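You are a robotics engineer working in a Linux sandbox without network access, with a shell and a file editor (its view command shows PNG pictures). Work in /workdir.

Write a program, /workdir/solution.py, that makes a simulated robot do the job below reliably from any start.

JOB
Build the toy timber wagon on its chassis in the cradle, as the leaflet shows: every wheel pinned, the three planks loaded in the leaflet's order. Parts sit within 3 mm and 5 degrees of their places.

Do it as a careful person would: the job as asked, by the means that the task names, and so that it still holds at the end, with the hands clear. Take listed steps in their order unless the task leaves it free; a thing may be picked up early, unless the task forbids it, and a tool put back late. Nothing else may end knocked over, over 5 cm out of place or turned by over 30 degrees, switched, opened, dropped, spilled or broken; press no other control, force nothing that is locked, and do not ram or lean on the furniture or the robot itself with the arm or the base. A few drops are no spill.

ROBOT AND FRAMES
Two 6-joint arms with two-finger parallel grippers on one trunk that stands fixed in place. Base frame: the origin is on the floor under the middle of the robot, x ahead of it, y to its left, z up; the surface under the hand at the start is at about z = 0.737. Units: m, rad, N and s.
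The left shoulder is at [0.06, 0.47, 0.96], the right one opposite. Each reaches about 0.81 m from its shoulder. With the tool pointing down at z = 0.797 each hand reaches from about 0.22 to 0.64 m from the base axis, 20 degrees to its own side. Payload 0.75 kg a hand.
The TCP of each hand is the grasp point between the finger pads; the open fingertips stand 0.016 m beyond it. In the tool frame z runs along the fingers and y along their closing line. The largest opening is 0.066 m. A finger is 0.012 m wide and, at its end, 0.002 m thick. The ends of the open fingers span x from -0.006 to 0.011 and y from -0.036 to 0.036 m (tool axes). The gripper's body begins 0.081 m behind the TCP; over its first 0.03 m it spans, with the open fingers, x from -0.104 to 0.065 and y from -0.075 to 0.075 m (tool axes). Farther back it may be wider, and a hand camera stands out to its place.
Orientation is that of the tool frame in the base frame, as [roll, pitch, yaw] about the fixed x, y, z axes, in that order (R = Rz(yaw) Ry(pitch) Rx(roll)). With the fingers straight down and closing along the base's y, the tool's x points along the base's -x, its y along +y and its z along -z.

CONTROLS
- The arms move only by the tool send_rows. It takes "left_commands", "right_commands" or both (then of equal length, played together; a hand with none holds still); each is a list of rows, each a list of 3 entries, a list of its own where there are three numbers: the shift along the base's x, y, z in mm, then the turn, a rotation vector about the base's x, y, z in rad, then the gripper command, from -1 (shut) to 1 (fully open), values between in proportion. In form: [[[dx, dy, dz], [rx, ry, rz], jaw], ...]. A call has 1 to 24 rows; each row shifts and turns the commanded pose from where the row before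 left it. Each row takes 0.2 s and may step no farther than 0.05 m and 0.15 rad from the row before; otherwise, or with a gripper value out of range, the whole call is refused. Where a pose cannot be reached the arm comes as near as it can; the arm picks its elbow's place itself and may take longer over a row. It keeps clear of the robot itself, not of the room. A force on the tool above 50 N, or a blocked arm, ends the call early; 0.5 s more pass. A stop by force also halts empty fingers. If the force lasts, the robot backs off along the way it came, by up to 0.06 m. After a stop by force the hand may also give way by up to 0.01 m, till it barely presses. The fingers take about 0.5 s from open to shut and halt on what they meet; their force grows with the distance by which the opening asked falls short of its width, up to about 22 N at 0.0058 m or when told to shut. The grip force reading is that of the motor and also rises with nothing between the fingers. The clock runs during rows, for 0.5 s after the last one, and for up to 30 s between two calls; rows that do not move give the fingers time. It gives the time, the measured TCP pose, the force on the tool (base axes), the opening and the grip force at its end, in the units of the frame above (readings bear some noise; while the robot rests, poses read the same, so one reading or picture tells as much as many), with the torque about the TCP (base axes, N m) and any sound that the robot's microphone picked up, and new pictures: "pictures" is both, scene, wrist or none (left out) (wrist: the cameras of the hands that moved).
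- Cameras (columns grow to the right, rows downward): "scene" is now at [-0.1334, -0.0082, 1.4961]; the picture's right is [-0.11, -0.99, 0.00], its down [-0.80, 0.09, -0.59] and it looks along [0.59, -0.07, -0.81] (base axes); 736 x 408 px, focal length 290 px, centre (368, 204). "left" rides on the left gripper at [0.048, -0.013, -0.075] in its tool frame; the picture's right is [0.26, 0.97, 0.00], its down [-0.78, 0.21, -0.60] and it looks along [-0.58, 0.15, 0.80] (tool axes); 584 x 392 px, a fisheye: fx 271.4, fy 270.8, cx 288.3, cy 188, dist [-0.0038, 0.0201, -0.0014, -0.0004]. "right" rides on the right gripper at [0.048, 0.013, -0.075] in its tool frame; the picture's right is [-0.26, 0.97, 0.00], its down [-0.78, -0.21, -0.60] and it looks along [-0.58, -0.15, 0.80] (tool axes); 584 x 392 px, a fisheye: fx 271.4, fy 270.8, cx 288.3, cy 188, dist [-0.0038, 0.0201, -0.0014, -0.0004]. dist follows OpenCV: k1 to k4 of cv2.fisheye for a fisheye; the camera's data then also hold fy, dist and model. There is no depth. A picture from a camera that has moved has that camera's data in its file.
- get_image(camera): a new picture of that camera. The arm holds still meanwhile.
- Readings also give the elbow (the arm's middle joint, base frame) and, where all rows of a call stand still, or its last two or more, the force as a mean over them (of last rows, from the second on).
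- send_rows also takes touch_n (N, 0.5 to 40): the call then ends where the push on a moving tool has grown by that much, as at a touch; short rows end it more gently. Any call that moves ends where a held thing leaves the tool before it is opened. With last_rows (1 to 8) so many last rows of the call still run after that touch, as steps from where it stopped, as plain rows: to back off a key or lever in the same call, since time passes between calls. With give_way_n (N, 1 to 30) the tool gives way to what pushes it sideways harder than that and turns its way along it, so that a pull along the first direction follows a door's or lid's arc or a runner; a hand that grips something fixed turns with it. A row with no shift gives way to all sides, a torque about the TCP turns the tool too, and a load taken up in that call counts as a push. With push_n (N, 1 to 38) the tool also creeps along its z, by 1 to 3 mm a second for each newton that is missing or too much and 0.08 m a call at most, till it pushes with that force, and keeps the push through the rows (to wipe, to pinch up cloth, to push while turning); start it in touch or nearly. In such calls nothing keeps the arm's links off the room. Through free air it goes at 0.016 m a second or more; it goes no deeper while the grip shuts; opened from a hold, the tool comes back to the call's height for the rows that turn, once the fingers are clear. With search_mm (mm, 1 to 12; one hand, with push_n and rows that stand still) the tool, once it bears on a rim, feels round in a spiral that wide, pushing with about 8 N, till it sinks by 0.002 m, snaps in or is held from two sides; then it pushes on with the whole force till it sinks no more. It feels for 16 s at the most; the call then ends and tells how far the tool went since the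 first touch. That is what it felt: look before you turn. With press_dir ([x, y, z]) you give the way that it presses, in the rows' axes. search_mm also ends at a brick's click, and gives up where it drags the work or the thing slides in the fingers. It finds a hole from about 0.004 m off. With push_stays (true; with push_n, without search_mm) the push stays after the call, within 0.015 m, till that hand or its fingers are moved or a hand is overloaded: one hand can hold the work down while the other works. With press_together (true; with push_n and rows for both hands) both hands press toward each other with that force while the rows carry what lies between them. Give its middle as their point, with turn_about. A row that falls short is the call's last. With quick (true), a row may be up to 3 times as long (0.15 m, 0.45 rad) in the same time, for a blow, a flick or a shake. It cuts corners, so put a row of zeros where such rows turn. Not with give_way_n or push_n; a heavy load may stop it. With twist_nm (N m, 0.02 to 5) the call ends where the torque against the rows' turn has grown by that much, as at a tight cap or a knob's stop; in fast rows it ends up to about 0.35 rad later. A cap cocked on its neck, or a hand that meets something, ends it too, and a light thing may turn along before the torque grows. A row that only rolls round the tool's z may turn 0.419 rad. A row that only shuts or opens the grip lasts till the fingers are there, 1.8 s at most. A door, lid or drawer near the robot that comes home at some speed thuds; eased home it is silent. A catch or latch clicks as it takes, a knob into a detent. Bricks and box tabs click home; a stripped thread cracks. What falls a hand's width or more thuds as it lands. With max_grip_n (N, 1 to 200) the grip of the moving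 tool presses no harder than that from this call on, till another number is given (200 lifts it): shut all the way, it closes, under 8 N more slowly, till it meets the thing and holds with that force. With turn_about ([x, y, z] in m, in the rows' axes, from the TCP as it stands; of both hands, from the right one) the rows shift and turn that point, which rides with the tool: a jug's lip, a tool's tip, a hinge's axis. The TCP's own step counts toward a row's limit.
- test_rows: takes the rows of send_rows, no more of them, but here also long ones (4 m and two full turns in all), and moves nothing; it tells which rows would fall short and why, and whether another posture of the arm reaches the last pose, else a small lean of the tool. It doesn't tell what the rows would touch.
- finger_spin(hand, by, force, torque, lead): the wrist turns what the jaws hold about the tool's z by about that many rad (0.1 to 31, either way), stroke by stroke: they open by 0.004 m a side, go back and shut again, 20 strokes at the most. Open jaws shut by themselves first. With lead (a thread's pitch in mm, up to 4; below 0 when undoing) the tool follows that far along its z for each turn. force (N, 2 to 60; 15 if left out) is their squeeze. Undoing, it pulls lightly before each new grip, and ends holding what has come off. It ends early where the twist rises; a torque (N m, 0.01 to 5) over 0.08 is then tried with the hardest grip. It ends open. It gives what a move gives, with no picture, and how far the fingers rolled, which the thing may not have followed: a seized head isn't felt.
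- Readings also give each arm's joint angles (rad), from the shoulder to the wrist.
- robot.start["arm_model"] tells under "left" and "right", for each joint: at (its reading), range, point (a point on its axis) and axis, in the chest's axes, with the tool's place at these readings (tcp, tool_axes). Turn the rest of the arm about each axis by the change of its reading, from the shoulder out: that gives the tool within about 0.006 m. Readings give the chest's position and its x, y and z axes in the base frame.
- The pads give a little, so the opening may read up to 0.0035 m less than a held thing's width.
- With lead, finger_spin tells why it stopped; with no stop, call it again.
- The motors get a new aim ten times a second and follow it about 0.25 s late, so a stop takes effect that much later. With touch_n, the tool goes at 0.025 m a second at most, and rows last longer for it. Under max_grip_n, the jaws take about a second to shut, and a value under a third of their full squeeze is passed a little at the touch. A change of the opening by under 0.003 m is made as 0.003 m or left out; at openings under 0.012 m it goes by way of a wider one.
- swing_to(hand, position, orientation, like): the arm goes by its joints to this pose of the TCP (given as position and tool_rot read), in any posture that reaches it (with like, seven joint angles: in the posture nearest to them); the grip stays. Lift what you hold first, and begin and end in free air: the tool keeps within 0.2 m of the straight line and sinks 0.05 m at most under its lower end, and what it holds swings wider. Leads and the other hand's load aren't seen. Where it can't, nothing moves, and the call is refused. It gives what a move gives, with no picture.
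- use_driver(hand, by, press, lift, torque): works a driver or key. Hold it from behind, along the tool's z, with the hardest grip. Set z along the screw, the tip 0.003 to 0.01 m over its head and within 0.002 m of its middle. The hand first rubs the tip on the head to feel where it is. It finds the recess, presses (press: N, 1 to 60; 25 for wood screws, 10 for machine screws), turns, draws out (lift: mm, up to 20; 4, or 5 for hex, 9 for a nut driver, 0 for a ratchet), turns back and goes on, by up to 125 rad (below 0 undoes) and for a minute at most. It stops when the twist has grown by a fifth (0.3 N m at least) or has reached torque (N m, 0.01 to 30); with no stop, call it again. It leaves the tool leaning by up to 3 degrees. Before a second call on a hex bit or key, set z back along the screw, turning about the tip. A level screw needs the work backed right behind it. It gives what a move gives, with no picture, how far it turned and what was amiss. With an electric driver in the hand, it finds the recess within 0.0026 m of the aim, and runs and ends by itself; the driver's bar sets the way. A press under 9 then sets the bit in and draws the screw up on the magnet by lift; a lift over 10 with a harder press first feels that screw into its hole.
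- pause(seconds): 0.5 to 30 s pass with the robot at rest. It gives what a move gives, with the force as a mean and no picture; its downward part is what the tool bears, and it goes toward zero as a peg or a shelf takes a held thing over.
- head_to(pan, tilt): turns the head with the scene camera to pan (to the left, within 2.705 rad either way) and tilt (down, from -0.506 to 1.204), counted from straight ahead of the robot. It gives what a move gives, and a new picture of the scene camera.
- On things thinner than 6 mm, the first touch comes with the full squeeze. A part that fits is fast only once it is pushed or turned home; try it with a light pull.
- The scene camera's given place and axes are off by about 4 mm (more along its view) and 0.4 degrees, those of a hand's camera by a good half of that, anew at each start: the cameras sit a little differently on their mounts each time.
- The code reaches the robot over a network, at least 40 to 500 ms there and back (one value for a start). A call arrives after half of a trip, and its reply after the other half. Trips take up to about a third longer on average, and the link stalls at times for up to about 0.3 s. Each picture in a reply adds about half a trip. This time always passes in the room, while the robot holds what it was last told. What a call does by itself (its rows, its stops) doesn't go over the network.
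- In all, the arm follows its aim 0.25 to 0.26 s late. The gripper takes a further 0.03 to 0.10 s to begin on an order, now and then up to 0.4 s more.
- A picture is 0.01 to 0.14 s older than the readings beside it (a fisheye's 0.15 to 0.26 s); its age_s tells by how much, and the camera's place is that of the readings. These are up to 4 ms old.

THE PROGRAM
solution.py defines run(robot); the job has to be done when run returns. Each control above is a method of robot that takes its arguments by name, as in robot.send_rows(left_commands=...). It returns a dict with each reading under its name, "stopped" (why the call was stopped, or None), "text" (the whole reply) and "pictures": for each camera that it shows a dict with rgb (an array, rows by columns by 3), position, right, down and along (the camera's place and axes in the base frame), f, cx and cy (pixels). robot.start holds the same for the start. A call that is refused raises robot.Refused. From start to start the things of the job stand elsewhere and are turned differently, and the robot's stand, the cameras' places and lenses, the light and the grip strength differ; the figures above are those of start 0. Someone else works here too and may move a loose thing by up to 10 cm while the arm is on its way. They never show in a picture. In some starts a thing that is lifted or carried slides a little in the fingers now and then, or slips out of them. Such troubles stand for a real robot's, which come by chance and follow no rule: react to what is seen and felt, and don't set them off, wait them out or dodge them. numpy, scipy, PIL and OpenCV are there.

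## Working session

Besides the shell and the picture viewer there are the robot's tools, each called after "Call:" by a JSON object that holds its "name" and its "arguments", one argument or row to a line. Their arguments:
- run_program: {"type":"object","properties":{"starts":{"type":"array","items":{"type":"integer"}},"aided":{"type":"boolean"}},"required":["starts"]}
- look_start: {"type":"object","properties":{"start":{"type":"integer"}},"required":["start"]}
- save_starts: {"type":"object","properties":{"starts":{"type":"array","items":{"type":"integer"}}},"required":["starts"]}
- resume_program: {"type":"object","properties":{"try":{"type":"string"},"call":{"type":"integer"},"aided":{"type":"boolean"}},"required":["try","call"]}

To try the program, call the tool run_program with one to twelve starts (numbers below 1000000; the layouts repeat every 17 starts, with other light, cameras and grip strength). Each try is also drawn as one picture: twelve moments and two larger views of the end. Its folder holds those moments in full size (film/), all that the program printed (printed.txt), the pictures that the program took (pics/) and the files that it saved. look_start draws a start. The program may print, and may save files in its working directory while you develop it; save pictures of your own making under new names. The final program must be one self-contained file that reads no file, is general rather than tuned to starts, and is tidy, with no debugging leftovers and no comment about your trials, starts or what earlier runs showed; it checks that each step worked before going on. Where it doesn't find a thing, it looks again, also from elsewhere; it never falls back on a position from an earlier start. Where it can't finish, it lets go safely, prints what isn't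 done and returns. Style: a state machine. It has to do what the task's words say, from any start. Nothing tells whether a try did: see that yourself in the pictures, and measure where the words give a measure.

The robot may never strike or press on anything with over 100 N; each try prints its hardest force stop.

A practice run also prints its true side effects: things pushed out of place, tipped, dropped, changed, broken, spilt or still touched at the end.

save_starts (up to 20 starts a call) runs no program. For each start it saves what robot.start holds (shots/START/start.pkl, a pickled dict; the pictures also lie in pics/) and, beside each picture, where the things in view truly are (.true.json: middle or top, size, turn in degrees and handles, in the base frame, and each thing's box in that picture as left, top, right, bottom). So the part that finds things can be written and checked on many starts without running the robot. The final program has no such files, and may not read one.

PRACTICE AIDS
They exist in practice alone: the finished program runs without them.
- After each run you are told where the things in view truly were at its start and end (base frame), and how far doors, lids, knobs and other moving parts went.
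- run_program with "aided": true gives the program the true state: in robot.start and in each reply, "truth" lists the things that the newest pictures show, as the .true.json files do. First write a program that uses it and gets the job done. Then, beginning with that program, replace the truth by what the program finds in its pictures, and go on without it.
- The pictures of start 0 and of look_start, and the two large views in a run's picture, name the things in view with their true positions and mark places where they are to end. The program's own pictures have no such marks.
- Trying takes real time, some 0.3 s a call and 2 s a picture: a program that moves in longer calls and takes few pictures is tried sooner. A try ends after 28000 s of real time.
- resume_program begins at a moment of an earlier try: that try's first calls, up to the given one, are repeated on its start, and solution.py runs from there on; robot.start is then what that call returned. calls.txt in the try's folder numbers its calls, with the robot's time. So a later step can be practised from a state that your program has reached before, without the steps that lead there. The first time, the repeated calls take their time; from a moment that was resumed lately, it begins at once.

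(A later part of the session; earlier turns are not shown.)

Call:
{"name": "run_program", "arguments": {
  "starts": [238,239,240,241,243,245,247,248,251,253]
}}

```text
start 238: the program ran to its end; ended at 1339 s after 637 calls; force stops 0; side effects: none; picture: runs/042_start238/film.png
truly, at the start (base frame, m): small wheel middle [0.488, 0.114, 0.776], turned -143.0 degrees; linchpin middle [0.501, -0.325, 0.769], turned 81.0 degrees; small wheel middle [0.446, -0.269, 0.776], turned -143.0 degrees; linchpin middle [0.392, -0.13, 0.754], turned 161.0 degrees; large wheel middle [0.582, 0.103, 0.784], turned -6.0 degrees; large wheel middle [0.539, -0.279, 0.784], turned -6.0 degrees; linchpin middle [0.64, -0.291, 0.754], turned 96.0 degrees; wagon bolster middle [0.428, -0.036, 0.758], turned 102.0 degrees; wagon bolster middle [0.433, 0.056, 0.758], turned -21.0 degrees; wagon stake middle [0.417, -0.393, 0.787], turned -96.0 degrees; wagon stake middle [0.459, -0.398, 0.787], turned -96.0 degrees; wagon stake middle [0.501, -0.403, 0.787], turned -96.0 degrees; wagon stake middle [0.543, -0.408, 0.787], turned -96.0 degrees; dark toy plank middle [0.544, 0.188, 0.762], turned -96.0 degrees; pale toy plank middle [0.552, 0.261, 0.762], turned -96.0 degrees; reddish toy plank middle [0.688, 0.153, 0.762], turned -6.0 degrees
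truly, at the end (base frame, m): small wheel middle [0.531, -0.033, 0.778], turned 174.0 degrees; linchpin middle [0.518, -0.158, 0.783], turned 160.0 degrees; small wheel middle [0.52, -0.138, 0.778], turned -6.0 degrees; large wheel middle [0.658, -0.046, 0.785], turned -6.0 degrees; large wheel middle [0.647, -0.152, 0.785], turned -6.0 degrees; wagon bolster middle [0.652, -0.099, 0.819], turned 84.0 degrees; wagon bolster middle [0.525, -0.085, 0.819], turned 83.0 degrees; wagon stake middle [0.522, -0.111, 0.845], turned -168.0 degrees; wagon stake middle [0.529, -0.058, 0.845], turned -133.0 degrees; wagon stake middle [0.649, -0.125, 0.845], turned -150.0 degrees; wagon stake middle [0.655, -0.072, 0.845], turned -175.0 degrees; dark toy plank middle [0.588, -0.091, 0.834], turned 84.0 degrees; pale toy plank middle [0.589, -0.092, 0.846], turned 84.0 degrees; reddish toy plank middle [0.589, -0.092, 0.857], turned 84.0 degrees
Setback: the linchpin is not where it was
The wagon is built.

start 239: the program ran to its end; ended at 1503 s after 653 calls; force stops 0; side effects: none; picture: runs/042_start239/film.png
truly, at the start (base frame, m): small wheel middle [0.485, 0.211, 0.789], turned -11.0 degrees; linchpin middle [0.448, -0.439, 0.754], turned 48.0 degrees; small wheel middle [0.41, -0.177, 0.789], turned -11.0 degrees; linchpin middle [0.467, -0.221, 0.766], turned 67.0 degrees; large wheel middle [0.58, 0.193, 0.797], turned -11.0 degrees; linchpin middle [0.405, -0.341, 0.766], turned 74.0 degrees; large wheel middle [0.505, -0.195, 0.797], turned -11.0 degrees; linchpin middle [0.351, -0.319, 0.766], turned 27.0 degrees; wagon bolster middle [0.415, 0.063, 0.77], turned -120.0 degrees; wagon bolster middle [0.593, -0.159, 0.77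], turned 63.0 degrees; wagon stake middle [0.371, -0.302, 0.8], turned -101.0 degrees; wagon stake middle [0.414, -0.31, 0.8], turned -101.0 degrees; wagon stake middle [0.456, -0.318, 0.8], turned -101.0 degrees; wagon stake middle [0.499, -0.326, 0.8], turned -101.0 degrees; dark toy plank middle [0.548, 0.282, 0.774], turned -101.0 degrees; pale toy plank middle [0.562, 0.356, 0.774], turned -101.0 degrees
truly, at the end (base frame, m): small wheel middle [0.517, 0.06, 0.791], turned -11.0 degrees; small wheel middle [0.496, -0.047, 0.791], turned -11.0 degrees; linchpin middle [0.621, -0.092, 0.804], turned -33.0 degrees; large wheel middle [0.645, 0.035, 0.798], turned -11.0 degrees; large wheel middle [0.625, -0.071, 0.798], turned -11.0 degrees; linchpin middle [0.493, -0.068, 0.796], turned 179.0 degrees; wagon bolster middle [0.635, -0.018, 0.834], turned -102.0 degrees; wagon bolster middle [0.506, 0.006, 0.834], turned 81.0 degrees; wagon stake middle [0.502, -0.021, 0.86], turned -42.0 degrees; wagon stake middle [0.511, 0.033, 0.86], turned -146.0 degrees; wagon stake middle [0.63, -0.045, 0.86], turned 1.0 degrees; wagon stake middle [0.641, 0.008, 0.86], turned -156.0 degrees; dark toy plank middle [0.572, -0.006, 0.849], turned 79.0 degrees; pale toy plank middle [0.572, -0.007, 0.86], turned 79.0 degrees; reddish toy plank middle [0.573, -0.007, 0.872], turned 79.0 degrees; plywood panel middle [0.359, -0.862, 0.821], turned -99.0 degrees
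The wagon is built.

start 240: the program ran to its end; ended at 1528 s after 688 calls; force stops 0; side effects: none; picture: runs/042_start240/film.png
truly, at the start (base frame, m): small wheel middle [0.295, 0.328, 0.776], turned 15.0 degrees; linchpin middle [0.274, 0.128, 0.753], turned -127.0 degrees; small wheel middle [0.395, -0.05, 0.776], turned 15.0 degrees; linchpin middle [0.39, -0.198, 0.753], turned 174.0 degrees; large wheel middle [0.387, 0.353, 0.783], turned 15.0 degrees; linchpin middle [0.482, 0.059, 0.753], turned -18.0 degrees; large wheel middle [0.487, -0.025, 0.783], turned 15.0 degrees; linchpin middle [0.485, -0.209, 0.753], turned 27.0 degrees; wagon bolster middle [0.279, 0.254, 0.757], turned -149.0 degrees; wagon bolster middle [0.401, 0.283, 0.757], turned 11.0 degrees; wagon stake middle [0.414, -0.178, 0.787], turned -75.0 degrees; wagon stake middle [0.456, -0.167, 0.787], turned -75.0 degrees; wagon stake middle [0.497, -0.156, 0.787], turned -75.0 degrees; wagon stake middle [0.539, -0.145, 0.787], turned -75.0 degrees; dark toy plank middle [0.321, 0.419, 0.761], turned -75.0 degrees; pale toy plank middle [0.302, 0.491, 0.761], turned -75.0 degrees
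truly, at the end (base frame, m): small wheel middle [0.39, 0.204, 0.777], turned 14.0 degrees; small wheel middle [0.417, 0.099, 0.777], turned 14.0 degrees; linchpin middle [0.385, 0.224, 0.783], turned 7.0 degrees; large wheel middle [0.516, 0.236, 0.785], turned 14.0 degrees; large wheel middle [0.542, 0.132, 0.785], turned 14.0 degrees; wagon bolster middle [0.403, 0.152, 0.819], turned 105.0 degrees; wagon bolster middle [0.529, 0.184, 0.819], turned -76.0 degrees; wagon stake middle [0.41, 0.126, 0.845], turned -100.0 degrees; wagon stake middle [0.396, 0.178, 0.845], turned -109.0 degrees; wagon stake middle [0.536, 0.158, 0.845], turned 9.0 degrees; wagon stake middle [0.523, 0.21, 0.845], turned 33.0 degrees; dark toy plank middle [0.467, 0.169, 0.834], turned 104.0 degrees; pale toy plank middle [0.467, 0.167, 0.846], turned 104.0 degrees; reddish toy plank middle [0.466, 0.169, 0.857], turned -76.0 degrees; plywood panel middle [0.647, -0.691, 0.807], turned -73.0 degrees
The wagon is built.

start 241: the program ran to its end; ended at 1395 s after 623 calls; force stops 0; side effects: none; picture: runs/042_start241/film.png
truly, at the start (base frame, m): small wheel middle [0.451, 0.187, 0.788], turned 1.0 degrees; linchpin middle [0.501, -0.177, 0.764], turned 37.0 degrees; small wheel middle [0.459, -0.221, 0.788], turned 1.0 degrees; large wheel middle [0.551, 0.189, 0.796], turned -49.0 degrees; large wheel middle [0.559, -0.22, 0.796], turned -49.0 degrees; wagon bolster middle [0.37, 0.179, 0.768], turned 93.0 degrees; wagon bolster middle [0.384, -0.253, 0.768], turned 99.0 degrees; wagon stake middle [0.447, -0.356, 0.799], turned -89.0 degrees; wagon stake middle [0.492, -0.356, 0.799], turned -89.0 degrees; wagon stake middle [0.536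, -0.355, 0.799], turned -89.0 degrees; wagon stake middle [0.581, -0.354, 0.799], turned -89.0 degrees; dark toy plank middle [0.5, 0.273, 0.772], turned -89.0 degrees; pale toy plank middle [0.498, 0.351, 0.772], turned -89.0 degrees; reddish toy plank middle [0.657, 0.256, 0.772], turned 1.0 degrees; wagon chassis middle [0.57, -0.015, 0.807], turned -89.0 degrees; wagon jig board middle [0.54, -0.015, 0.783], turned -89.0 degrees
truly, at the end (base frame, m): small wheel middle [0.517, 0.039, 0.789], turned 1.0 degrees; linchpin middle [0.656, -0.093, 0.803], turned 121.0 degrees; small wheel middle [0.519, -0.076, 0.789], turned 1.0 degrees; large wheel middle [0.652, 0.041, 0.797], turned 1.0 degrees; linchpin middle [0.52, -0.096, 0.795], turned -146.0 degrees; large wheel middle [0.655, -0.072, 0.797], turned 1.0 degrees; wagon bolster middle [0.654, -0.015, 0.834], turned -89.0 degrees; wagon bolster middle [0.518, -0.019, 0.834], turned -90.0 degrees; wagon stake middle [0.518, -0.047, 0.861], turned -6.0 degrees; wagon stake middle [0.518, 0.01, 0.861], turned 31.0 degrees; wagon stake middle [0.654, -0.043, 0.861], turned -145.0 degrees; dark toy plank middle [0.585, -0.017, 0.85], turned 91.0 degrees; pale toy plank middle [0.586, -0.018, 0.862], turned 91.0 degrees; reddish toy plank middle [0.586, -0.017, 0.874], turned 91.0 degrees; ash egg cup middle [0.47, 0.833, 0.767], turned -89.0 degrees
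The wagon is built.

start 243: the program ran to its end; ended at 2218 s after 937 calls; force stops 0; side effects: none; picture: runs/042_start243/film.png
truly, at the start (base frame, m): small wheel middle [0.429, 0.262, 0.786], turned 0.0 degrees; linchpin middle [0.424, -0.308, 0.763], turned -48.0 degrees; small wheel middle [0.428, -0.134, 0.786], turned 0.0 degrees; linchpin middle [0.372, -0.317, 0.763], turned 124.0 degrees; large wheel middle [0.526, 0.262, 0.794], turned 0.0 degrees; linchpin middle [0.336, 0.013, 0.764], turned -132.0 degrees; large wheel middle [0.525, -0.134, 0.794], turned 0.0 degrees; linchpin middle [0.594, -0.113, 0.763], turned -160.0 degrees; wagon bolster middle [0.5, 0.206, 0.767], turned 161.0 degrees; wagon bolster middle [0.362, -0.236, 0.767], turned 56.0 degrees; wagon stake middle [0.413, -0.264, 0.797], turned -90.0 degrees; wagon stake middle [0.457, -0.264, 0.797], turned -90.0 degrees; wagon stake middle [0.5, -0.264, 0.797], turned -90.0 degrees; wagon stake middle [0.544, -0.264, 0.797], turned -90.0 degrees; dark toy plank middle [0.478, 0.344, 0.771], turned -90.0 degrees; pale toy plank middle [0.478, 0.419, 0.771], turned -90.0 degrees
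truly, at the end (base frame, m): small wheel middle [0.486, 0.118, 0.787], turned 0.0 degrees; linchpin middle [0.486, -0.012, 0.793], turned -162.0 degrees; small wheel middle [0.485, 0.008, 0.788], turned 0.0 degrees; large wheel middle [0.617, 0.116, 0.795], turned 0.0 degrees; linchpin middle [0.617, -0.013, 0.801], turned -13.0 degrees; large wheel middle [0.617, 0.008, 0.795], turned 0.0 degrees; linchpin middle [0.487, 0.138, 0.793], turned 54.0 degrees; wagon bolster middle [0.617, 0.061, 0.83], turned -92.0 degrees; wagon bolster middle [0.486, 0.063, 0.83], turned -91.0 degrees; wagon stake middle [0.486, 0.035, 0.856], turned -18.0 degrees; wagon stake middle [0.487, 0.091, 0.857], turned -114.0 degrees; wagon stake middle [0.616, 0.034, 0.856], turned 63.0 degrees; wagon stake middle [0.618, 0.09, 0.857], turned -149.0 degrees; dark toy plank middle [0.552, 0.061, 0.846], turned 90.0 degrees; pale toy plank middle [0.551, 0.064, 0.857], turned 90.0 degrees; reddish toy plank middle [0.548, 0.064, 0.869], turned 90.0 degrees
Setback: stopped in row 5 (right hand): the held thing left the tool; the commanded pose is now the measured one
Setback: the reddish plank is not home
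Setback: the reddish plank is not home
Setback: the pale plank is not where it was
Not done: pale plank, reddish plank

start 245: the program ran to its end; ended at 1381 s after 634 calls; force stops 0; side effects: none; picture: runs/042_start245/film.png
truly, at the start (base frame, m): small wheel middle [0.419, 0.284, 0.788], turned 5.0 degrees; linchpin middle [0.471, -0.042, 0.764], turned 48.0 degrees; small wheel middle [0.454, -0.114, 0.788], turned 5.0 degrees; linchpin middle [0.425, -0.265, 0.764], turned -92.0 degrees; large wheel middle [0.516, 0.292, 0.795], turned 5.0 degrees; linchpin middle [0.689, -0.112, 0.764], turned -34.0 degrees; large wheel middle [0.551, -0.105, 0.795], turned 5.0 degrees; linchpin middle [0.411, -0.321, 0.764], turned -55.0 degrees; wagon bolster middle [0.384, 0.21, 0.768], turned -99.0 degrees; wagon bolster middle [0.394, -0.115, 0.768], turned -90.0 degrees; wagon stake middle [0.451, -0.246, 0.798], turned -85.0 degrees; wagon stake middle [0.494, -0.242, 0.798], turned -85.0 degrees; wagon stake middle [0.538, -0.239, 0.798], turned -85.0 degrees; wagon stake middle [0.582, -0.235, 0.798], turned -85.0 degrees; dark toy plank middle [0.46, 0.371, 0.772], turned -85.0 degrees; pale toy plank middle [0.454, 0.446, 0.772], turned -85.0 degrees
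truly, at the end (base frame, m): small wheel middle [0.491, 0.142, 0.789], turned -176.0 degrees; linchpin middle [0.501, 0.012, 0.795], turned 81.0 degrees; small wheel middle [0.499, 0.033, 0.789], turned 4.0 degrees; linchpin middle [0.489, 0.163, 0.795], turned 39.0 degrees; large wheel middle [0.623, 0.152, 0.797], turned 4.0 degrees; linchpin middle [0.632, 0.022, 0.802], turned 96.0 degrees; large wheel middle [0.631, 0.043, 0.797], turned 4.0 degrees; wagon bolster middle [0.627, 0.097, 0.832], turned 95.0 degrees; wagon bolster middle [0.495, 0.088, 0.832], turned 94.0 degrees; wagon stake middle [0.496, 0.06, 0.858], turned -122.0 degrees; wagon stake middle [0.493, 0.116, 0.858], turned -108.0 degrees; wagon stake middle [0.629, 0.07, 0.858], turned -158.0 degrees; wagon stake middle [0.624, 0.125, 0.858], turned -132.0 degrees; dark toy plank middle [0.561, 0.093, 0.848], turned 94.0 degrees; pale toy plank middle [0.561, 0.093, 0.859], turned 94.0 degrees; reddish toy plank middle [0.561, 0.093, 0.871], turned 94.0 degrees
The wagon is built.

start 247: the program ran to its end; ended at 1563 s after 674 calls; force stops 0; side effects: none; picture: runs/042_start247/film.png
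truly, at the start (base frame, m): small wheel middle [0.363, 0.237, 0.779], turned 15.0 degrees; linchpin middle [0.398, -0.029, 0.755], turned -168.0 degrees; small wheel middle [0.463, -0.146, 0.779], turned 15.0 degrees; linchpin middle [0.666, -0.139, 0.755], turned -178.0 degrees; large wheel middle [0.456, 0.262, 0.787], turned -120.0 degrees; linchpin middle [0.369, -0.106, 0.755], turned 12.0 degrees; large wheel middle [0.557, -0.121, 0.787], turned -120.0 degrees; linchpin middle [0.664, -0.068, 0.755], turned 45.0 degrees; wagon bolster middle [0.334, 0.152, 0.76], turned 134.0 degrees; wagon bolster middle [0.469, -0.078, 0.76], turned 169.0 degrees; wagon stake middle [0.483, -0.275, 0.79], turned -75.0 degrees; wagon stake middle [0.525, -0.264, 0.79], turned -75.0 degrees; wagon stake middle [0.567, -0.253, 0.79], turned -75.0 degrees; wagon stake middle [0.609, -0.242, 0.79], turned -75.0 degrees; dark toy plank middle [0.388, 0.329, 0.764], turned -75.0 degrees; pale toy plank middle [0.369, 0.401, 0.764], turned -75.0 degrees
truly, at the end (base frame, m): small wheel middle [0.454, 0.113, 0.78], turned -165.0 degrees; small wheel middle [0.482, 0.005, 0.78], turned 15.0 degrees; large wheel middle [0.581, 0.145, 0.788], turned 15.0 degrees; large wheel middle [0.609, 0.04, 0.788], turned 15.0 degrees; linchpin middle [0.448, 0.132, 0.786], turned -106.0 degrees; wagon bolster middle [0.595, 0.092, 0.823], turned -77.0 degrees; wagon bolster middle [0.468, 0.059, 0.823], turned -75.0 degrees; wagon stake middle [0.475, 0.032, 0.849], turned -4.0 degrees; wagon stake middle [0.461, 0.085, 0.849], turned 4.0 degrees; wagon stake middle [0.589, 0.119, 0.849], turned 32.0 degrees; dark toy plank middle [0.533, 0.076, 0.838], turned 105.0 degrees; pale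 toy plank middle [0.532, 0.076, 0.85], turned 105.0 degrees; reddish toy plank middle [0.533, 0.076, 0.862], turned -76.0 degrees
The wagon is built.

start 248: the program ran to its end; ended at 1520 s after 683 calls; force stops 0; side effects: none; picture: runs/042_start248/film.png
truly, at the start (base frame, m): small wheel middle [0.435, 0.127, 0.773], turned 3.0 degrees; linchpin middle [0.667, -0.195, 0.75], turned -136.0 degrees; small wheel middle [0.456, -0.269, 0.773], turned 3.0 degrees; linchpin middle [0.393, -0.363, 0.75], turned -99.0 degrees; large wheel middle [0.531, 0.132, 0.781], turned 3.0 degrees; large wheel middle [0.552, -0.264, 0.781], turned 3.0 degrees; wagon bolster middle [0.42, 0.051, 0.754], turned -7.0 degrees; wagon bolster middle [0.389, -0.227, 0.754], turned -80.0 degrees; wagon stake middle [0.448, -0.4, 0.784], turned -87.0 degrees; wagon stake middle [0.492, -0.398, 0.784], turned -87.0 degrees; wagon stake middle [0.535, -0.396, 0.784], turned -87.0 degrees; wagon stake middle [0.579, -0.393, 0.784], turned -87.0 degrees; dark toy plank middle [0.478, 0.212, 0.758], turned -87.0 degrees; pale toy plank middle [0.474, 0.287, 0.758], turned -87.0 degrees; reddish toy plank middle [0.631, 0.2, 0.758], turned 3.0 degrees; wagon chassis middle [0.556, -0.065, 0.792], turned -87.0 degrees
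truly, at the end (base frame, m): small wheel middle [0.502, -0.014, 0.774], turned 3.0 degrees; small wheel middle [0.507, -0.124, 0.774], turned 3.0 degrees; linchpin middle [0.508, -0.145, 0.78], turned 128.0 degrees; large wheel middle [0.633, -0.008, 0.782], turned 3.0 degrees; large wheel middle [0.639, -0.117, 0.782], turned 3.0 degrees; linchpin middle [0.501, 0.006, 0.78], turned -53.0 degrees; wagon bolster middle [0.636, -0.062, 0.817], turned -87.0 degrees; wagon bolster middle [0.504, -0.069, 0.817], turned 92.0 degrees; wagon stake middle [0.505, -0.096, 0.843], turned -136.0 degrees; wagon stake middle [0.504, -0.041, 0.843], turned -115.0 degrees; wagon stake middle [0.638, -0.09, 0.843], turned 81.0 degrees; wagon stake middle [0.634, -0.034, 0.843], turned -159.0 degrees; dark toy plank middle [0.571, -0.065, 0.833], turned 93.0 degrees; pale toy plank middle [0.571, -0.065, 0.844], turned 93.0 degrees; reddish toy plank middle [0.57, -0.066, 0.856], turned 93.0 degrees; ash egg cup middle [0.428, 0.779, 0.753], turned -87.0 degrees
Setback: stopped in row 1 (left hand): the held thing left the tool; the commanded pose is now the measured one
The wagon is built.

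start 251: the program ran to its end; ended at 1702 s after 758 calls; force stops 0; side effects: none; picture: runs/042_start251/film.png
truly, at the start (base frame, m): small wheel middle [0.399, 0.289, 0.787], turned -44.0 degrees; linchpin middle [0.553, -0.199, 0.763], turned -78.0 degrees; small wheel middle [0.436, -0.116, 0.787], turned -44.0 degrees; linchpin middle [0.346, 0.084, 0.763], turned 116.0 degrees; large wheel middle [0.498, 0.298, 0.795], turned -119.0 degrees; linchpin middle [0.411, -0.294, 0.763], turned -119.0 degrees; large wheel middle [0.535, -0.107, 0.795], turned -119.0 degrees; linchpin middle [0.565, -0.013, 0.763], turned 81.0 degrees; wagon bolster middle [0.333, 0.165, 0.768], turned 111.0 degrees; wagon bolster middle [0.369, -0.016, 0.768], turned 158.0 degrees; wagon stake middle [0.433, -0.251, 0.798], turned -85.0 degrees; wagon stake middle [0.478, -0.247, 0.798], turned -85.0 degrees; wagon stake middle [0.522, -0.242, 0.798], turned -85.0 degrees; wagon stake middle [0.567, -0.238, 0.798], turned -85.0 degrees; dark toy plank middle [0.441, 0.378, 0.772], turned -85.0 degrees; pale toy plank middle [0.434, 0.455, 0.772], turned -85.0 degrees
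truly, at the end (base frame, m): small wheel middle [0.47, 0.146, 0.788], turned -175.0 degrees; linchpin middle [0.468, 0.168, 0.794], turned 57.0 degrees; small wheel middle [0.481, 0.034, 0.788], turned 5.0 degrees; large wheel middle [0.605, 0.159, 0.796], turned 5.0 degrees; large wheel middle [0.615, 0.048, 0.796], turned 5.0 degrees; linchpin middle [0.618, 0.027, 0.802], turned 142.0 degrees; wagon bolster middle [0.476, 0.091, 0.833], turned -84.0 degrees; wagon bolster middle [0.61, 0.104, 0.833], turned 95.0 degrees; wagon stake middle [0.479, 0.063, 0.859], turned -4.0 degrees; wagon stake middle [0.472, 0.119, 0.859], turned 28.0 degrees; wagon stake middle [0.612, 0.075, 0.859], turned 53.0 degrees; wagon stake middle [0.607, 0.132, 0.859], turned 28.0 degrees; dark toy plank middle [0.543, 0.098, 0.848], turned 96.0 degrees; pale toy plank middle [0.544, 0.097, 0.86], turned 96.0 degrees; reddish toy plank middle [0.543, 0.099, 0.872], turned 96.0 degrees; plywood panel middle [0.58, -0.782, 0.818], turned -83.0 degrees
Setback: the fingers are held up over the linchpin
Setback: the fingers are held up over the linchpin
Setback: the fingers did not close on the linchpin
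Setback: the fingers are held up over the linchpin
The wagon is built.

start 253: the program ran to its end; ended at 1463 s after 634 calls; force stops 0; side effects: none; picture: runs/042_start253/film.png
truly, at the start (base frame, m): small wheel middle [0.52, 0.155, 0.783], turned -1.0 degrees; linchpin middle [0.453, -0.257, 0.759], turned -42.0 degrees; small wheel middle [0.511, -0.25, 0.783], turned -1.0 degrees; linchpin middle [0.734, -0.294, 0.759], turned 124.0 degrees; large wheel middle [0.619, 0.152, 0.791], turned -116.0 degrees; linchpin middle [0.481, -0.051, 0.759], turned 127.0 degrees; large wheel middle [0.609, -0.252, 0.791], turned -116.0 degrees; linchpin middle [0.459, -0.22, 0.759], turned -76.0 degrees; wagon bolster middle [0.464, 0.043, 0.763], turned 111.0 degrees; wagon bolster middle [0.468, -0.184, 0.763], turned -173.0 degrees; wagon stake middle [0.493, -0.383, 0.794], turned -91.0 degrees; wagon stake middle [0.537, -0.384, 0.794], turned -91.0 degrees; wagon stake middle [0.582, -0.385, 0.794], turned -91.0 degrees; wagon stake middle [0.626, -0.386, 0.794], turned -91.0 degrees; dark toy plank middle [0.571, 0.237, 0.767], turned -91.0 degrees; pale toy plank middle [0.573, 0.314, 0.767], turned -91.0 degrees
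truly, at the end (base frame, m): small wheel middle [0.577, 0.009, 0.784], turned -1.0 degrees; linchpin middle [0.575, -0.125, 0.79], turned 112.0 degrees; small wheel middle [0.575, -0.105, 0.784], turned -1.0 degrees; linchpin middle [0.577, 0.029, 0.79], turned 151.0 degrees; large wheel middle [0.711, 0.005, 0.792], turned -1.0 degrees; large wheel middle [0.709, -0.105, 0.792], turned -1.0 degrees; wagon bolster middle [0.71, -0.05, 0.828], turned 89.0 degrees; wagon bolster middle [0.576, -0.048, 0.828], turned 88.0 degrees; wagon stake middle [0.575, -0.076, 0.855], turned -126.0 degrees; wagon stake middle [0.577, -0.02, 0.855], turned -127.0 degrees; wagon stake middle [0.71, -0.078, 0.855], turned -171.0 degrees; wagon stake middle [0.71, -0.022, 0.855], turned -152.0 degrees; dark toy plank middle [0.643, -0.049, 0.844], turned 89.0 degrees; pale toy plank middle [0.644, -0.049, 0.856], turned 89.0 degrees; reddish toy plank middle [0.644, -0.049, 0.867], turned 89.0 degrees
The wagon is built.
```

```bash
cd /workdir; ls runs/042_start243 | head; cat runs/042_start243/printed.txt; ls runs/042_start243/pics | wc -l; sed -n 560,940p runs/042_start243/calls.txt | cut -c1-170 | awk 'NR%1==0' | head -150
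```

```text
calls.txt
film
film.png
pics
printed.txt
solution.py
Setback: stopped in row 5 (right hand): the held thing left the tool; the commanded pose is now the measured one
Setback: the reddish plank is not home
Setback: the reddish plank is not home
Setback: the pale plank is not where it was
Not done: pale plank, reddish plank
574
560 1193.1 s send_rows
561 1194.1 s send_rows
562 1195.2 s send_rows
563 1195.3 s get_image
564 1197.1 s send_rows
565 1197.2 s get_image
566 1199.5 s send_rows
567 1201.9 s send_rows
568 1202.1 s get_image
569 1208.2 s send_rows
570 1213.0 s send_rows
571 1216.3 s send_rows
572 1219.5 s send_rows
573 1219.7 s get_image
574 1223.7 s send_rows
575 1227.0 s send_rows
576 1231.3 s send_rows
577 1231.4 s get_image
578 1233.2 s send_rows
579 1233.4 s get_image
580 1235.0 s send_rows
581 1236.7 s send_rows
582 1238.7 s send_rows
583 1238.8 s get_image
584 1244.0 s send_rows
585 1248.8 s send_rows
586 1249.8 s send_rows
587 1249.9 s get_image
588 1252.7 s send_rows
589 1255.7 s send_rows
590 1255.8 s get_image
591 1258.8 s send_rows
592 1259.0 s get_image
593 1261.6 s send_rows
594 1264.0 s send_rows
595 1264.2 s get_image
596 1270.5 s send_rows
597 1275.4 s send_rows
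598 1278.8 s send_rows
599 1282.1 s send_rows
600 1282.2 s get_image
601 1286.3 s send_rows
602 1289.5 s send_rows
603 1295.0 s send_rows
604 1295.1 s get_image
605 1297.1 s send_rows
606 1297.2 s get_image
607 1298.9 s send_rows
608 1300.5 s send_rows
609 1302.6 s send_rows
610 1302.7 s get_image
611 1308.0 s send_rows
612 1312.9 s send_rows
613 1317.6 s send_rows
614 1318.9 s send_rows
615 1319.0 s get_image
616 1321.8 s send_rows
617 1322.8 s send_rows
618 1325.9 s send_rows
619 1326.0 s get_image
620 1328.4 s send_rows
621 1328.5 s get_image
622 1330.5 s send_rows
623 1331.6 s send_rows
624 1332.6 s send_rows
625 1332.8 s get_image
626 1335.2 s send_rows
627 1337.6 s send_rows
628 1337.8 s get_image
629 1343.7 s send_rows
630 1348.5 s send_rows
631 1351.8 s send_rows
632 1355.0 s send_rows
633 1355.1 s get_image
634 1359.6 s send_rows
635 1362.8 s send_rows
636 1368.1 s send_rows
637 1368.2 s get_image
638 1374.4 s send_rows
639 1378.1 s send_rows
640 1381.7 s send_rows
641 1381.8 s get_image
642 1386.4 s send_rows
643 1390.0 s send_rows
644 1395.1 s send_rows
645 1395.2 s get_image
646 1401.2 s send_rows
647 1406.8 s send_rows
648 1406.9 s get_image
649 1413.4 s send_rows
650 1416.9 s send_rows
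651 1420.1 s send_rows
652 1420.2 s get_image
653 1425.1 s send_rows
654 1428.3 s send_rows
655 1431.6 s send_rows
656 1434.8 s send_rows
657 1435.0 s get_image
658 1439.1 s send_rows
659 1442.3 s send_rows
660 1446.0 s send_rows
661 1449.7 s send_rows
662 1449.8 s get_image
663 1451.7 s send_rows
664 1451.8 s get_image
665 1453.6 s send_rows
666 1455.2 s send_rows
667 1456.3 s send_rows
668 1457.3 s send_rows
669 1457.4 s get_image
670 1459.2 s send_rows
671 1460.2 s send_rows
672 1461.2 s send_rows
673 1461.4 s get_image
674 1463.1 s send_rows
675 1463.2 s get_image
676 1465.5 s send_rows
677 1468.0 s send_rows
678 1468.1 s get_image
679 1472.5 s send_rows
680 1476.1 s send_rows
681 1479.6 s send_rows
682 1482.9 s send_rows
683 1483.0 s get_image
684 1487.1 s send_rows
685 1490.3 s send_rows
686 1495.7 s send_rows
687 1495.8 s get_image
688 1502.0 s send_rows
689 1505.7 s send_rows
690 1509.4 s send_rows
691 1509.5 s get_image
692 1514.1 s send_rows
693 1517.7 s send_rows
694 1522.8 s send_rows
695 1522.9 s get_image
696 1529.0 s send_rows
697 1534.5 s send_rows
698 1534.6 s get_image
699 1541.1 s send_rows
700 1544.6 s send_rows
701 1547.9 s send_rows
702 1548.0 s get_image
703 1551.5 s send_rows
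704 1551.6 s get_image
705 1555.3 s send_rows
706 1558.4 s send_rows
707 1561.8 s send_rows
708 1565.1 s send_rows
709 1565.2 s get_image
```

View /workdir/runs/042_start243/film.png

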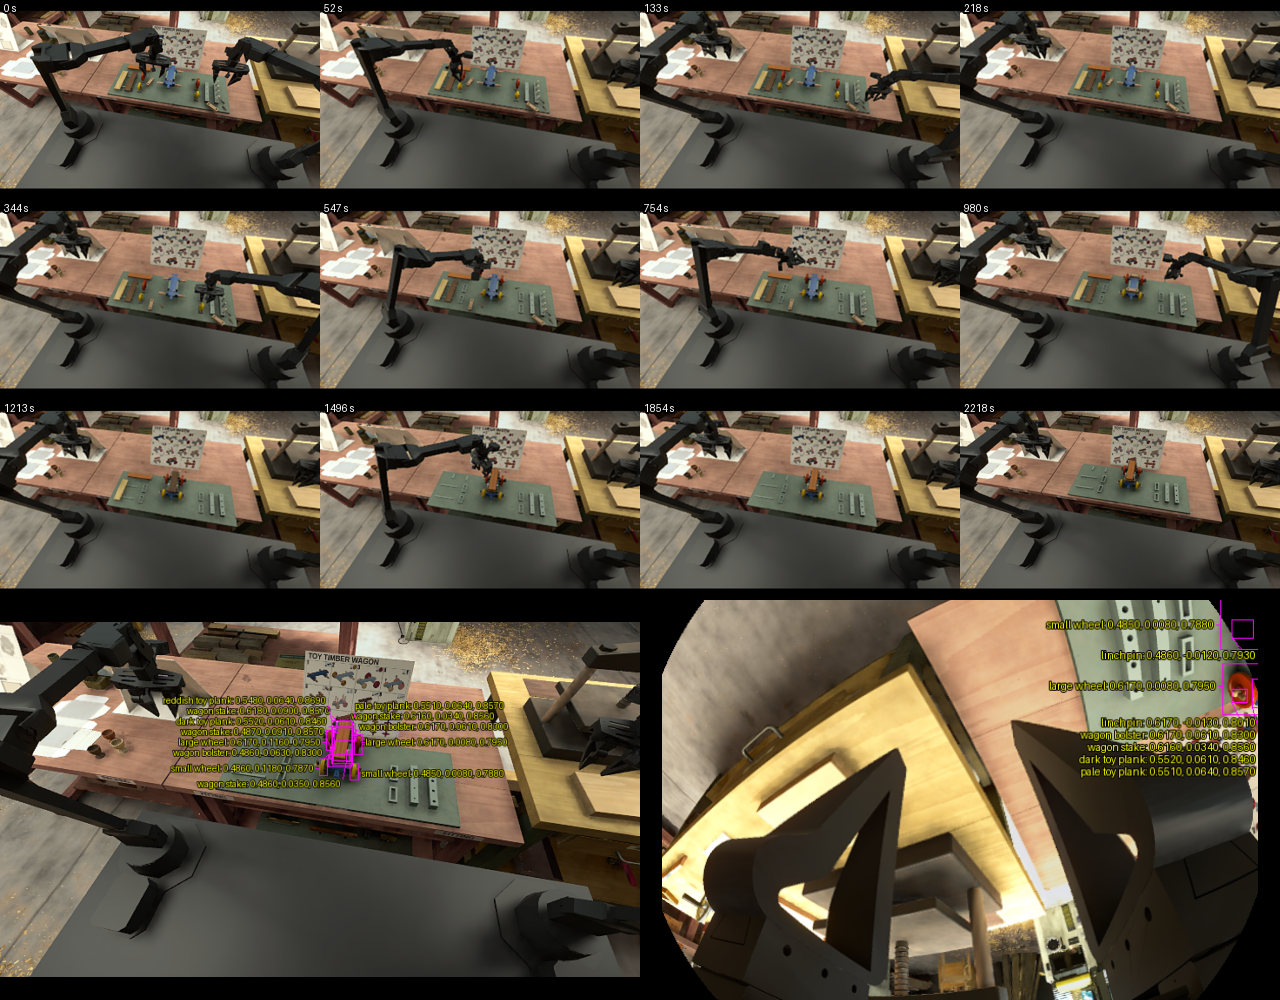

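```bash
cd /workdir && cat src/75_handle.py src/67_look.py
```

```text
# ---------------------------------------------------------------- handling a part

def sight(arm, part, shift, twist):
    """Looks at a part that lies near the hand and corrects its pose."""
    if not confirm(arm.site, [look(arm, part)], part, shift, twist):
        part.lose(part.pose)
        raise Setback(f"the {part.name} is not where it was")


def watch(arm, creep=0.01):
    """Looks where the hand is, and whether the part has slid in it."""
    if arm.gap < 1:
        raise Setback(f"the {arm.held.name} has slipped out")
    view = look(arm)
    fit = find_slide(arm, view, creep)
    if fit.found < 0.45 and fit.missing > 8:
        raise Setback(f"the {arm.held.name} does not show in the fingers")
    arm.in_hand, arm.watched_at = inv(arm.tool) @ fit.motion @ arm.load, arm.tool
    return view


def find_slide(arm, view, creep):
    """Fits the held part. Mostly it stays put or sinks a little, so anything else has to show very clearly."""
    bare = copy.copy(view)
    bare.riders = view.riders[:1]

    def fit(aside, down, turned=0, tool=arm.tool):
        pads = arm.tool @ pose(FINGERTIP - 6 * Z, rot(np.arctan2(tool[2, 0], tool[2, 2]) * Y))
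        spread = (aside, min(aside, 0.4), down, min(aside, 1), 2.5 * aside, min(aside, 1))
        trial = Fit([bare], [arm.held.moved(arm.load)], arm.site.scene(), pads, spread, 2.5, swell=0.3)
        trial.twist[4] = turned * DEG
        return (trial.search(250) if down > 1 else trial).refine((3, 2))

    def better(trial, margin):
        across, _, beyond = (apply(inv(arm.tool) @ trial.motion @ arm.load, arm.held.kind.hull) - FINGERTIP).T
        between_pads = ((abs(across) < 9) & (beyond < -1)).any()
        gain = trial.count - trial.missing - best.count + best.missing
        return trial if between_pads and gain > margin * (best.count + best.missing + 50) else best

    best = fit(creep, creep)
    for tool in (arm.watched_at, arm.tool):
        best = better(fit(0.6 + 2 * creep, 3, tool=tool), 0.13)
    for slide in ((3, 3), (7, 7), (7, 7, 30), (7, 7, -30), (7, 7, 60), (7, 7, -60), (14, 14)):
        if best.found < 0.65 and best.missing > 8:
            best = better(fit(*slide), 0.25)
    return best


def go_by_wagon(arm, view):
    """Takes the hand's place from the wagon alone."""
    track_wagon(arm.site, [view])
    wagon = arm.site.wagon()
    fit = Fit([view], wagon, arm.site.scene(*wagon), arm.tool, (2, 1.5, 1.5, 0.3, 0.3, 0.3), 3).search(200)
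    if fit.refine((3, 2)).found > 0.5 and fit.count > 35:
        view.pose = inv(fit.motion) @ view.pose
        arm.seen_at(view.pose @ inv(arm.mount))
    return view


def backed(tool, height):
    """The tool drawn upward in the plane of its pads."""
    return pose(unit(Z - tool[2, 1] * tool[:3, 1]) * height) @ tool


def take_hold(part, hold):
    """Closes the fingers on a part.

    One on the board's edge rolls off at a jolt, so the fingertips stay above the board and the outer one comes first.
    """
    def poised():
        return backed(pose(hold.way_in + care) @ part.pose @ grip.pose, max(sunk - hold.way_in[2], 0))

    arm, grip, part.pose = hold.arm, hold.grip, hold.place
    sunk = part.hull[:, 2].max() - apply(part.pose @ grip.pose, FINGERTIP)[2] + 3
    closing, inward = (part.pose @ grip.pose)[:3, 1], arm.site.inward(part)
    care = 2 * (closing * (closing @ inward) + norm(inward) * Z)
    arm.jaw, play = hold.opening + 3 * abs(closing @ inward), (hold.opening - grip.width) / 2
    arm.travel(pose(18 * Z) @ poised())
    sight(arm, part, 6, 12)
    if grip.risk:
        arm.reach(pose(16 * Z) @ poised(), (0.8, 0.5 * play, 3))
    arm.reach(poised(), (5, 0.5 * play, 5))
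    if (arm.tool - poised())[2, 3] > 6:
        let_go(arm, arm.jaw)
        raise Setback(f"the fingers are held up over the {part.name}")
    sight(arm, part, 2, 4)
    if hold.way_in.any() and part.kind.apart(part.pose, hold.place) > 3.5:
        raise Setback(f"the {part.name} lies otherwise than it seemed")
    arm.reach(pose(care) @ part.pose @ grip.pose, (3, 0.7 * play, 2), free=False)
    seen = (inv(arm.tool) @ part.pose @ grip.pose)[:3, 3] * (1, 0, 1)
    arm.grip(0)
    if not max(grip.closed.width - 5, 1) < arm.gap < grip.width + 3:
        part.fumbles += 1
        if part.fumbles > 1 and arm.gap < 1:
            part.lose(part.pose)
        let_go(arm, hold.opening, hold.way_in)
        raise Setback(f"the fingers did not close on the {part.name}")
    arm.held, arm.in_hand, arm.watched_at = part, pose(seen) @ inv(grip.closed.pose), arm.tool
    part.pose, part.fumbles = None, 0


def let_go(arm, opening, way=ORIGIN):
    """Opens the fingers and draws them off what they held, upward unless a way is given."""
    if arm.held:
        arm.held.pose, arm.held = arm.load, None
    arm.grip(opening)
    arm.move(pose(way) @ arm.tool if way.any() else backed(arm.tool, 32), pace=4, free=False)


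def lift_out(hold, relief):
    """Brings the held part into free air. One that is caught on something is put back."""
    arm, part = hold.arm, hold.arm.held
    stops = [arm.tool, pose(hold.way_out + Z) @ arm.tool] if hold.way_out.any() else [arm.tool]
    sunk = -relief.above(apply(stops[-1] @ arm.in_hand, part.kind.hull))[:, 3].min()
    stops.append(pose(max(25, sunk + 5) * Z) @ stops[-1])
    for passed, stop in enumerate(stops[1:]):
        with contextlib.suppress(Blocked):
            arm.move(stop, pace=5, free=False)
        if norm((stop - arm.tool)[:3, 3]) > 15:
            arm.move(*stops[passed::-1], pace=5, free=False)
            let_go(arm, hold.opening, hold.way_in)
            raise Blocked(f"the {part.name} is caught on something")


def put_down(hold):
    arm, part = hold.arm, hold.arm.held
    arm.travel(pose(30 * Z) @ hold.place @ inv(arm.in_hand))
    for height in (13, -0.5):
        watch(arm)
        arm.move(pose(height * Z) @ hold.place @ inv(arm.in_hand), pace=4, free=height > 0)
    let_go(arm, hold.opening)
    part.pose = hold.place
    sight(arm, part, 5, 12)


def check_seat(site, views, seat, part):
    """Sees how a part sits in its seat. Gives how far it is from home: endless if it is gone, nan if it is hidden."""
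    def fit_at(height):
        guess = site.home(seat) @ pose(height * Z)
        pivot = guess @ pose(min(seat.depth / 2 - seat.kind.half[2], 0) * Z)
        return Fit(views, [part.moved(guess)], site.scene(part), pivot, spread, 2.5).search(250).refine((3, 2))

    spread = (0.2, 0.2, 3, 2, 2, 0.1) if seat.kind.round else (seat.kind.half[0] / 16, 1, 2, 0.5, 0.5, 1)
    highest = np.clip(site.offset(seat, part.pose)[1], 0, seat.depth)
    fit = max(map(fit_at, np.arange(0, highest + 2, 5)), key=lambda trial: trial.count - trial.missing)
    if fit.count < 12 and fit.missing < 20:
        return np.nan
    if fit.found < 0.5 or fit.support(np.eye(3)[np.argmax(spread)]) < 0.35:
        return np.inf
    part.pose = fit.motion @ fit.bodies[0].pose
    return max(site.offset(seat, part.pose))


def leeway(site, seat):
    """How far from home a part is left alone.

    A wheel has to leave room for its pin, which then keeps it in place. A plank is centred by eye alone, so it is
    allowed less until it has been laid a few times.
    """
    free, covered = (1.7, 5) if "wheel" in seat.name else (2.6, 3.1)
    doubt = 0.5 * ("plank" in seat.name and seat.fillings < 3)
    return (covered if site.covering(seat) else free) - doubt


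def surely_home(site, seat, miss):
    return miss < leeway(site, seat) - 0.7


def view_seats(site, arms, seats):
    """Looks at filled seats, from more sides while in doubt. Those whose part is not home count as empty again."""
    views, misses = {seat: [] for seat in seats}, dict.fromkeys(seats, np.nan)
    for lean, arm in itertools.product((0, 20, -20), arms):
        doubtful = [seat for seat in seats
                    if seat.place[1, 3] * arm.sign > -40 and not surely_home(site, seat, misses[seat])]
        if doubtful:
            middle = np.mean([seat.part.pose[:3, 3] for seat in doubtful], 0)
            for view in look_at([arm], middle + 30 * arm.sign * Y, 210, lean):
                go_by_wagon(arm, view)
                for seat in doubtful:
                    views[seat].append(view)
                    misses[seat] = check_seat(site, views[seat], seat, seat.part)
    for seat, miss in reversed(misses.items()):
        if leeway(site, seat) < miss < np.inf:
            seat.part.unseat()
        elif miss == np.inf and not site.covering(seat):
            seat.part.lose(seat.part.pose)


class Fitting:
    """Guides the part in a hand into its seat."""

    def __init__(self, seat, hold):
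        self.seat, self.arm, self.site, self.opening = seat, hold.arm, hold.arm.site, hold.opening
        self.turned = inv(self.site.home(seat)) @ seat.kind.aligned(self.site.home(seat), hold.place)

    def tool(self, height, aside=ORIGIN):
        return self.site.home(self.seat) @ pose(height * Z + aside) @ self.turned @ inv(self.arm.in_hand)

    def measure(self):
        go_by_wagon(self.arm, watch(self.arm))
        return self.site.offset(self.seat, self.arm.load)

    def wriggle(self, start, end, circle, force=0, aim=ORIGIN):
        """Moves the part along its seat's axis, circling a little, so that it finds its way and does not jam."""
        steps = np.linspace(0, 1, int(abs(start - end) / 2.5) + (10 if circle else 3))[1:]
        goals = [self.tool(start + (end - start) * t, aim + circle * np.sin(np.pi * t) ** 0.5 * (rot(1.1 * i * Z) @ X))
                 for i, t in enumerate(steps)]
        self.arm.move(*goals, free=False, push=-force * self.site.home(self.seat)[:3, 2])

    def approach(self):
        self.arm.travel(pose(22 * Z) @ self.tool(self.seat.depth + 6))
        self.measure()

    def entered(self):
        return self.site.entered(self.seat, self.arm.load, 2.5 if self.seat.kind.round else 4)

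    def enter(self, circle, nearer):
        """Lines the part up and lets its nose feel for the hole. Tells whether it went in.

        The camera judges distance worst, so the aim may be taken a little nearer to it or farther.
        """
        depth, lead = self.seat.depth, self.seat.chamfer + 4
        aim = nearer * unit((inv(self.site.home(self.seat)) @ self.tool(depth) @ self.arm.mount)[:3, 3] * (1, 1, 0))
        self.arm.reach(self.tool(depth + 3, aim), (1.8, 1.3, 1.8))
        self.wriggle(depth + 1, depth - lead, circle, aim=aim)
        aside, height = self.measure()
        if aside < 1.5 and not self.entered():
            self.wriggle(height - 2, height - 7, 1, aim=aim)
            self.measure()
        return self.entered()

    def drive_home(self):
        """Pushes ever harder, but sideways less than would slide the board. Gives the way that is left to go."""
        height = self.site.offset(self.seat, self.arm.load)[1]
        for force, circle in ((1, 0), (3, 0.7), (6, 1), (10, 1.3)):
            self.wriggle(height, 0, circle, min(force, 4 + 6 * self.site.home(self.seat)[2, 2]))
            height = self.measure()[1]
            if height < 1.1:
                break
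        return height

    def hover(self):
        """Centres a plank just over its place, where the fingertips cannot drag the one below. Gives its height."""
        for tolerance in np.linspace(0.8, 1.5, 8):
            self.arm.reach(self.tool(3), (0.7, 0.7, 1.2))
            aside, height = self.measure()
            if aside < tolerance and 1 < height < 4.2:
                break
        return height

    def withdraw(self):
        height = self.site.offset(self.seat, self.arm.load)[1]
        if height < self.seat.depth + 3:
            way = self.site.home(self.seat)[:3, 2] * (self.seat.depth + 5 - height)
            self.arm.move(pose(way) @ self.arm.tool, pace=3, free=False)


# ---------------------------------------------------------------- looking with the hands

def look(arm, *but):
    """Takes a picture with the hand's camera and learns from it where the hand is."""
    view = arm.picture()
    guess = view.pose
    for spreads in (((2.5, 0.7),), ((6, 2), (2.5, 0.7)), ((15, 2), (4, 1))):
        if locate(arm.site, view, arm.tool, spreads, *but).found > 0.55:
            break
        view.pose = guess
    arm.seen_at(view.pose @ inv(arm.mount))
    return view


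def look_at(arms, target, distance, lean=0):
    """A view of a point from the hand that gets there best, as a list that is empty if neither does."""
    cost, goal, arm = min([(*viewpoint(arm, target, distance, lean=lean), arm) for arm in arms], key=first)
    if cost == np.inf:
        return []
    arm.jaw = WIDEST
    arm.travel(goal)
    return [look(arm)]


def track_wagon(site, views):
    """Measures how far the wagon has slid along its cradle."""
    wagon, spread = site.wagon(), (4, 0.01, 0.01, 0.01, 0.01, 0.01)
    own, rest = (Fit(views, group, site.scene(*group), pose(), spread).search(100).refine((3, 2))
                 for group in (wagon, site.known(*wagon)))
    if min(own.count, rest.count) > 50 and min(own.found, rest.found) > 0.55:
        for body in wagon:
            body.pose = pose((own.twist - rest.twist)[0] * X) @ body.pose


def confirm(site, views, part, shift, twist, enough=0.5):
    """Corrects the pose of a part by some views. Tells whether enough of its edges showed in them."""
    tilt = 1 if min(abs(abs(part.pose[2, 2]) - (0, 1))) < 0.004 else 5
    spread = (shift, shift, 0.3 + 0.3 * tilt, tilt, tilt, twist)
    place, fit = settle(site, views, part.kind, part.pose, spread, part)
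    if fit.found > enough:
        part.pose = place
    return fit.found > enough


def check_stands(site, views):
    """Tells the planks apart by their colour, and sees how the parts sit in the jig's stands."""
    def tint(part):
        points = apply(part.pose, part.kind.hull * (0.8, 0.5, 1))
        seen = [sample(view.tint, view.pixels(points))[view.shows(view.pixels(points))
                & (cast(view.pose[:3, 3], unit(points - view.pose[:3, 3]), view.hand)[3] < 0)] for view in views]
        return np.median(np.vstack(seen), 0)

    planks = [part for part in site.parts if "plank" in part.name]
    seen, paints = np.array([tint(part) for part in planks]), TINTS[[PAINT[part.kind.paint] for part in planks]]
    order = max(itertools.permutations(range(len(planks))), key=lambda order: (seen[list(order)] * paints).sum())
    for part, berth in zip(planks, order):
        part.pose = part.kind.berths[berth]
    for part in site.loose():
        if not confirm(site, views, part, 2, 1.5):
            part.lose(part.pose)


def recheck(site, arms, parts):
    """Looks at loose parts again. One that is not where it was counts as lost."""
    while parts:
        target, *parts = parts
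        views = look_at(arms, target.pose[:3, 3], 200)
        parts = [part for part in parts
                 if norm((part.pose - target.pose)[:3, 3]) > 150 or not confirm(site, views, part, 4, 4, 0.72)]
        if views and not confirm(site, views, target, 5, 12):
            target.lose(target.pose)


class Search:
    """Looks for the lost parts. What seems to be one is looked at closely from two sides.

    A spot where the fingers closed on nothing is only believed again when the part is nowhere else.
    """

    def __init__(self, site, arms):
        self.site, self.arms, self.examined = site, arms, []

    def examine(self, part, hunch):
        spot = hunch[:3, 3]
        self.examined.append((part.kind, spot))
        views = sum((look_at(self.arms, spot, 130 + part.kind.half.max(), lean) for lean in (-14, 14)), [])
        sure, place = Finder(self.site, part.kind, views).identify(spot, hunch) if views else (0, None)
        suspect = part.fumbles > 1 and part.searches < 2 and norm(spot - part.last_seen) < 50
        enough = 1 if suspect else 0.65 - 0.05 * max(part.searches - 1, 0)
        if sure > enough and all(norm((place - other.pose)[:3, 3]) > 7 for other in self.site.known()):
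            part.pose = place

    def scan(self, views):
        for kind in dict.fromkeys(part.kind for part in self.site.lost()) if views else ():
            for sure, place in Finder(self.site, kind, views).candidates():
                new = all(norm(place[:3, 3] - spot) > 10 for other, spot in self.examined if other is kind)
                if self.site.lost(kind) and new and sure > 0.45:
                    self.examine(self.site.lost(kind)[0], place)

    def tour(self, part):
        """Goes over the whole workplace, outward from where the part was last seen and each time from another side."""
        stops = [x * X + y * Y for x in (-130, 60) for y in range(-455, 456, 130)]
        lean, part.searches = (0, 20, -20)[part.searches % 3], part.searches + 1
        for stop in [part.last_seen * (1, 1, 0)] + sorted(stops, key=lambda stop: norm(stop - part.last_seen)):
            if part.pose is None:
                self.scan(look_at(self.arms, stop, 260, lean))
```

```bash
cd /workdir && ls runs/042_start243/pics | grep png | awk -F_ '$1>=625' | tr '\n' ' '; echo; cat mont.py; cat runs/042_start243/pics/$(ls runs/042_start243/pics | grep json | tail -1)
```

```text
627_right.png 631_left.png 633_left.png 637_left.png 641_left.png 644_left.png 646_left.png 649_left.png 655_right.png 659_left.png 661_left.png 665_left.png 670_left.png 674_left.png 676_left.png 680_left.png 683_left.png 689_right.png 693_left.png 697_right.png 701_left.png 704_right.png 709_left.png 714_right.png 719_left.png 721_left.png 726_left.png 730_left.png 732_left.png 735_left.png 740_right.png 745_left.png 749_right.png 753_left.png 756_right.png 760_left.png 762_left.png 767_right.png 772_left.png 776_right.png 780_left.png 783_right.png 787_left.png 792_right.png 798_left.png 805_right.png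 809_left.png 813_right.png 817_left.png 821_right.png 825_left.png 828_right.png 832_left.png 835_right.png 838_left.png 841_right.png 844_left.png 847_right.png 850_left.png 853_right.png 856_left.png 859_right.png 862_left.png 864_left.png 869_right.png 873_left.png 875_left.png 877_left.png 881_right.png 885_left.png 889_right.png 893_left.png 896_right.png 899_left.png 904_right.png 908_left.png 911_right.png 914_left.png 917_right.png 920_right.png 925_left.png 929_right.png 933_left.png 935_left.png 937_left.png 941_right.png 945_left.png 949_right.png 952_left.png 955_right.png 959_left.png 963_right.png 966_left.png 969_right.png 972_left.png 975_right.png 978_right.png 981_right.png 986_left.png 988_left.png 996_right.png 999_left.png 
import cv2,sys,numpy as np
def mont(ims,out='v/a.png',cols=2,k=1.6,labels=None):
    o=[]
    for i,a in enumerate(ims):
        a=cv2.resize(np.ascontiguousarray(a),None,fx=k,fy=k,interpolation=cv2.INTER_CUBIC if k>=1 else cv2.INTER_AREA)
        if labels: cv2.putText(a,str(labels[i]),(5,18),0,0.55,(0,255,255),2)
        o.append(a)
    h=max(a.shape[0] for a in o); w=max(a.shape[1] for a in o)
    o=[np.pad(a,((0,h-a.shape[0]),(0,w-a.shape[1]),(0,0))) for a in o]
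    while len(o)%cols: o.append(o[0]*0)
    cv2.imwrite(out,np.vstack([np.hstack(o[i:i+cols]) for i in range(0,len(o),cols)]))
if __name__=='__main__':
    cols=int(sys.argv[1]);k=float(sys.argv[2]);fs=sys.argv[3:]
    mont([cv2.imread(f) if 'scene' in f or 'film' in f else cv2.imread(f)[::-1,::-1] for f in fs],cols=cols,k=k,labels=[f.split('/')[-1] for f in fs])
{"position": [0.4559, 0.2524, 0.8864], "right": [-0.29, 0.9553, -0.0595], "down": [0.7799, 0.2718, 0.5638], "along": [0.5546, 0.1171, -0.8238], "f": 271.4, "cx": 288.3, "cy": 188.0, "fy": 270.8, "dist": [-0.0038, 0.0201, -0.0014, -0.0004], "model": "fisheye", "age_s": 0.222}
```

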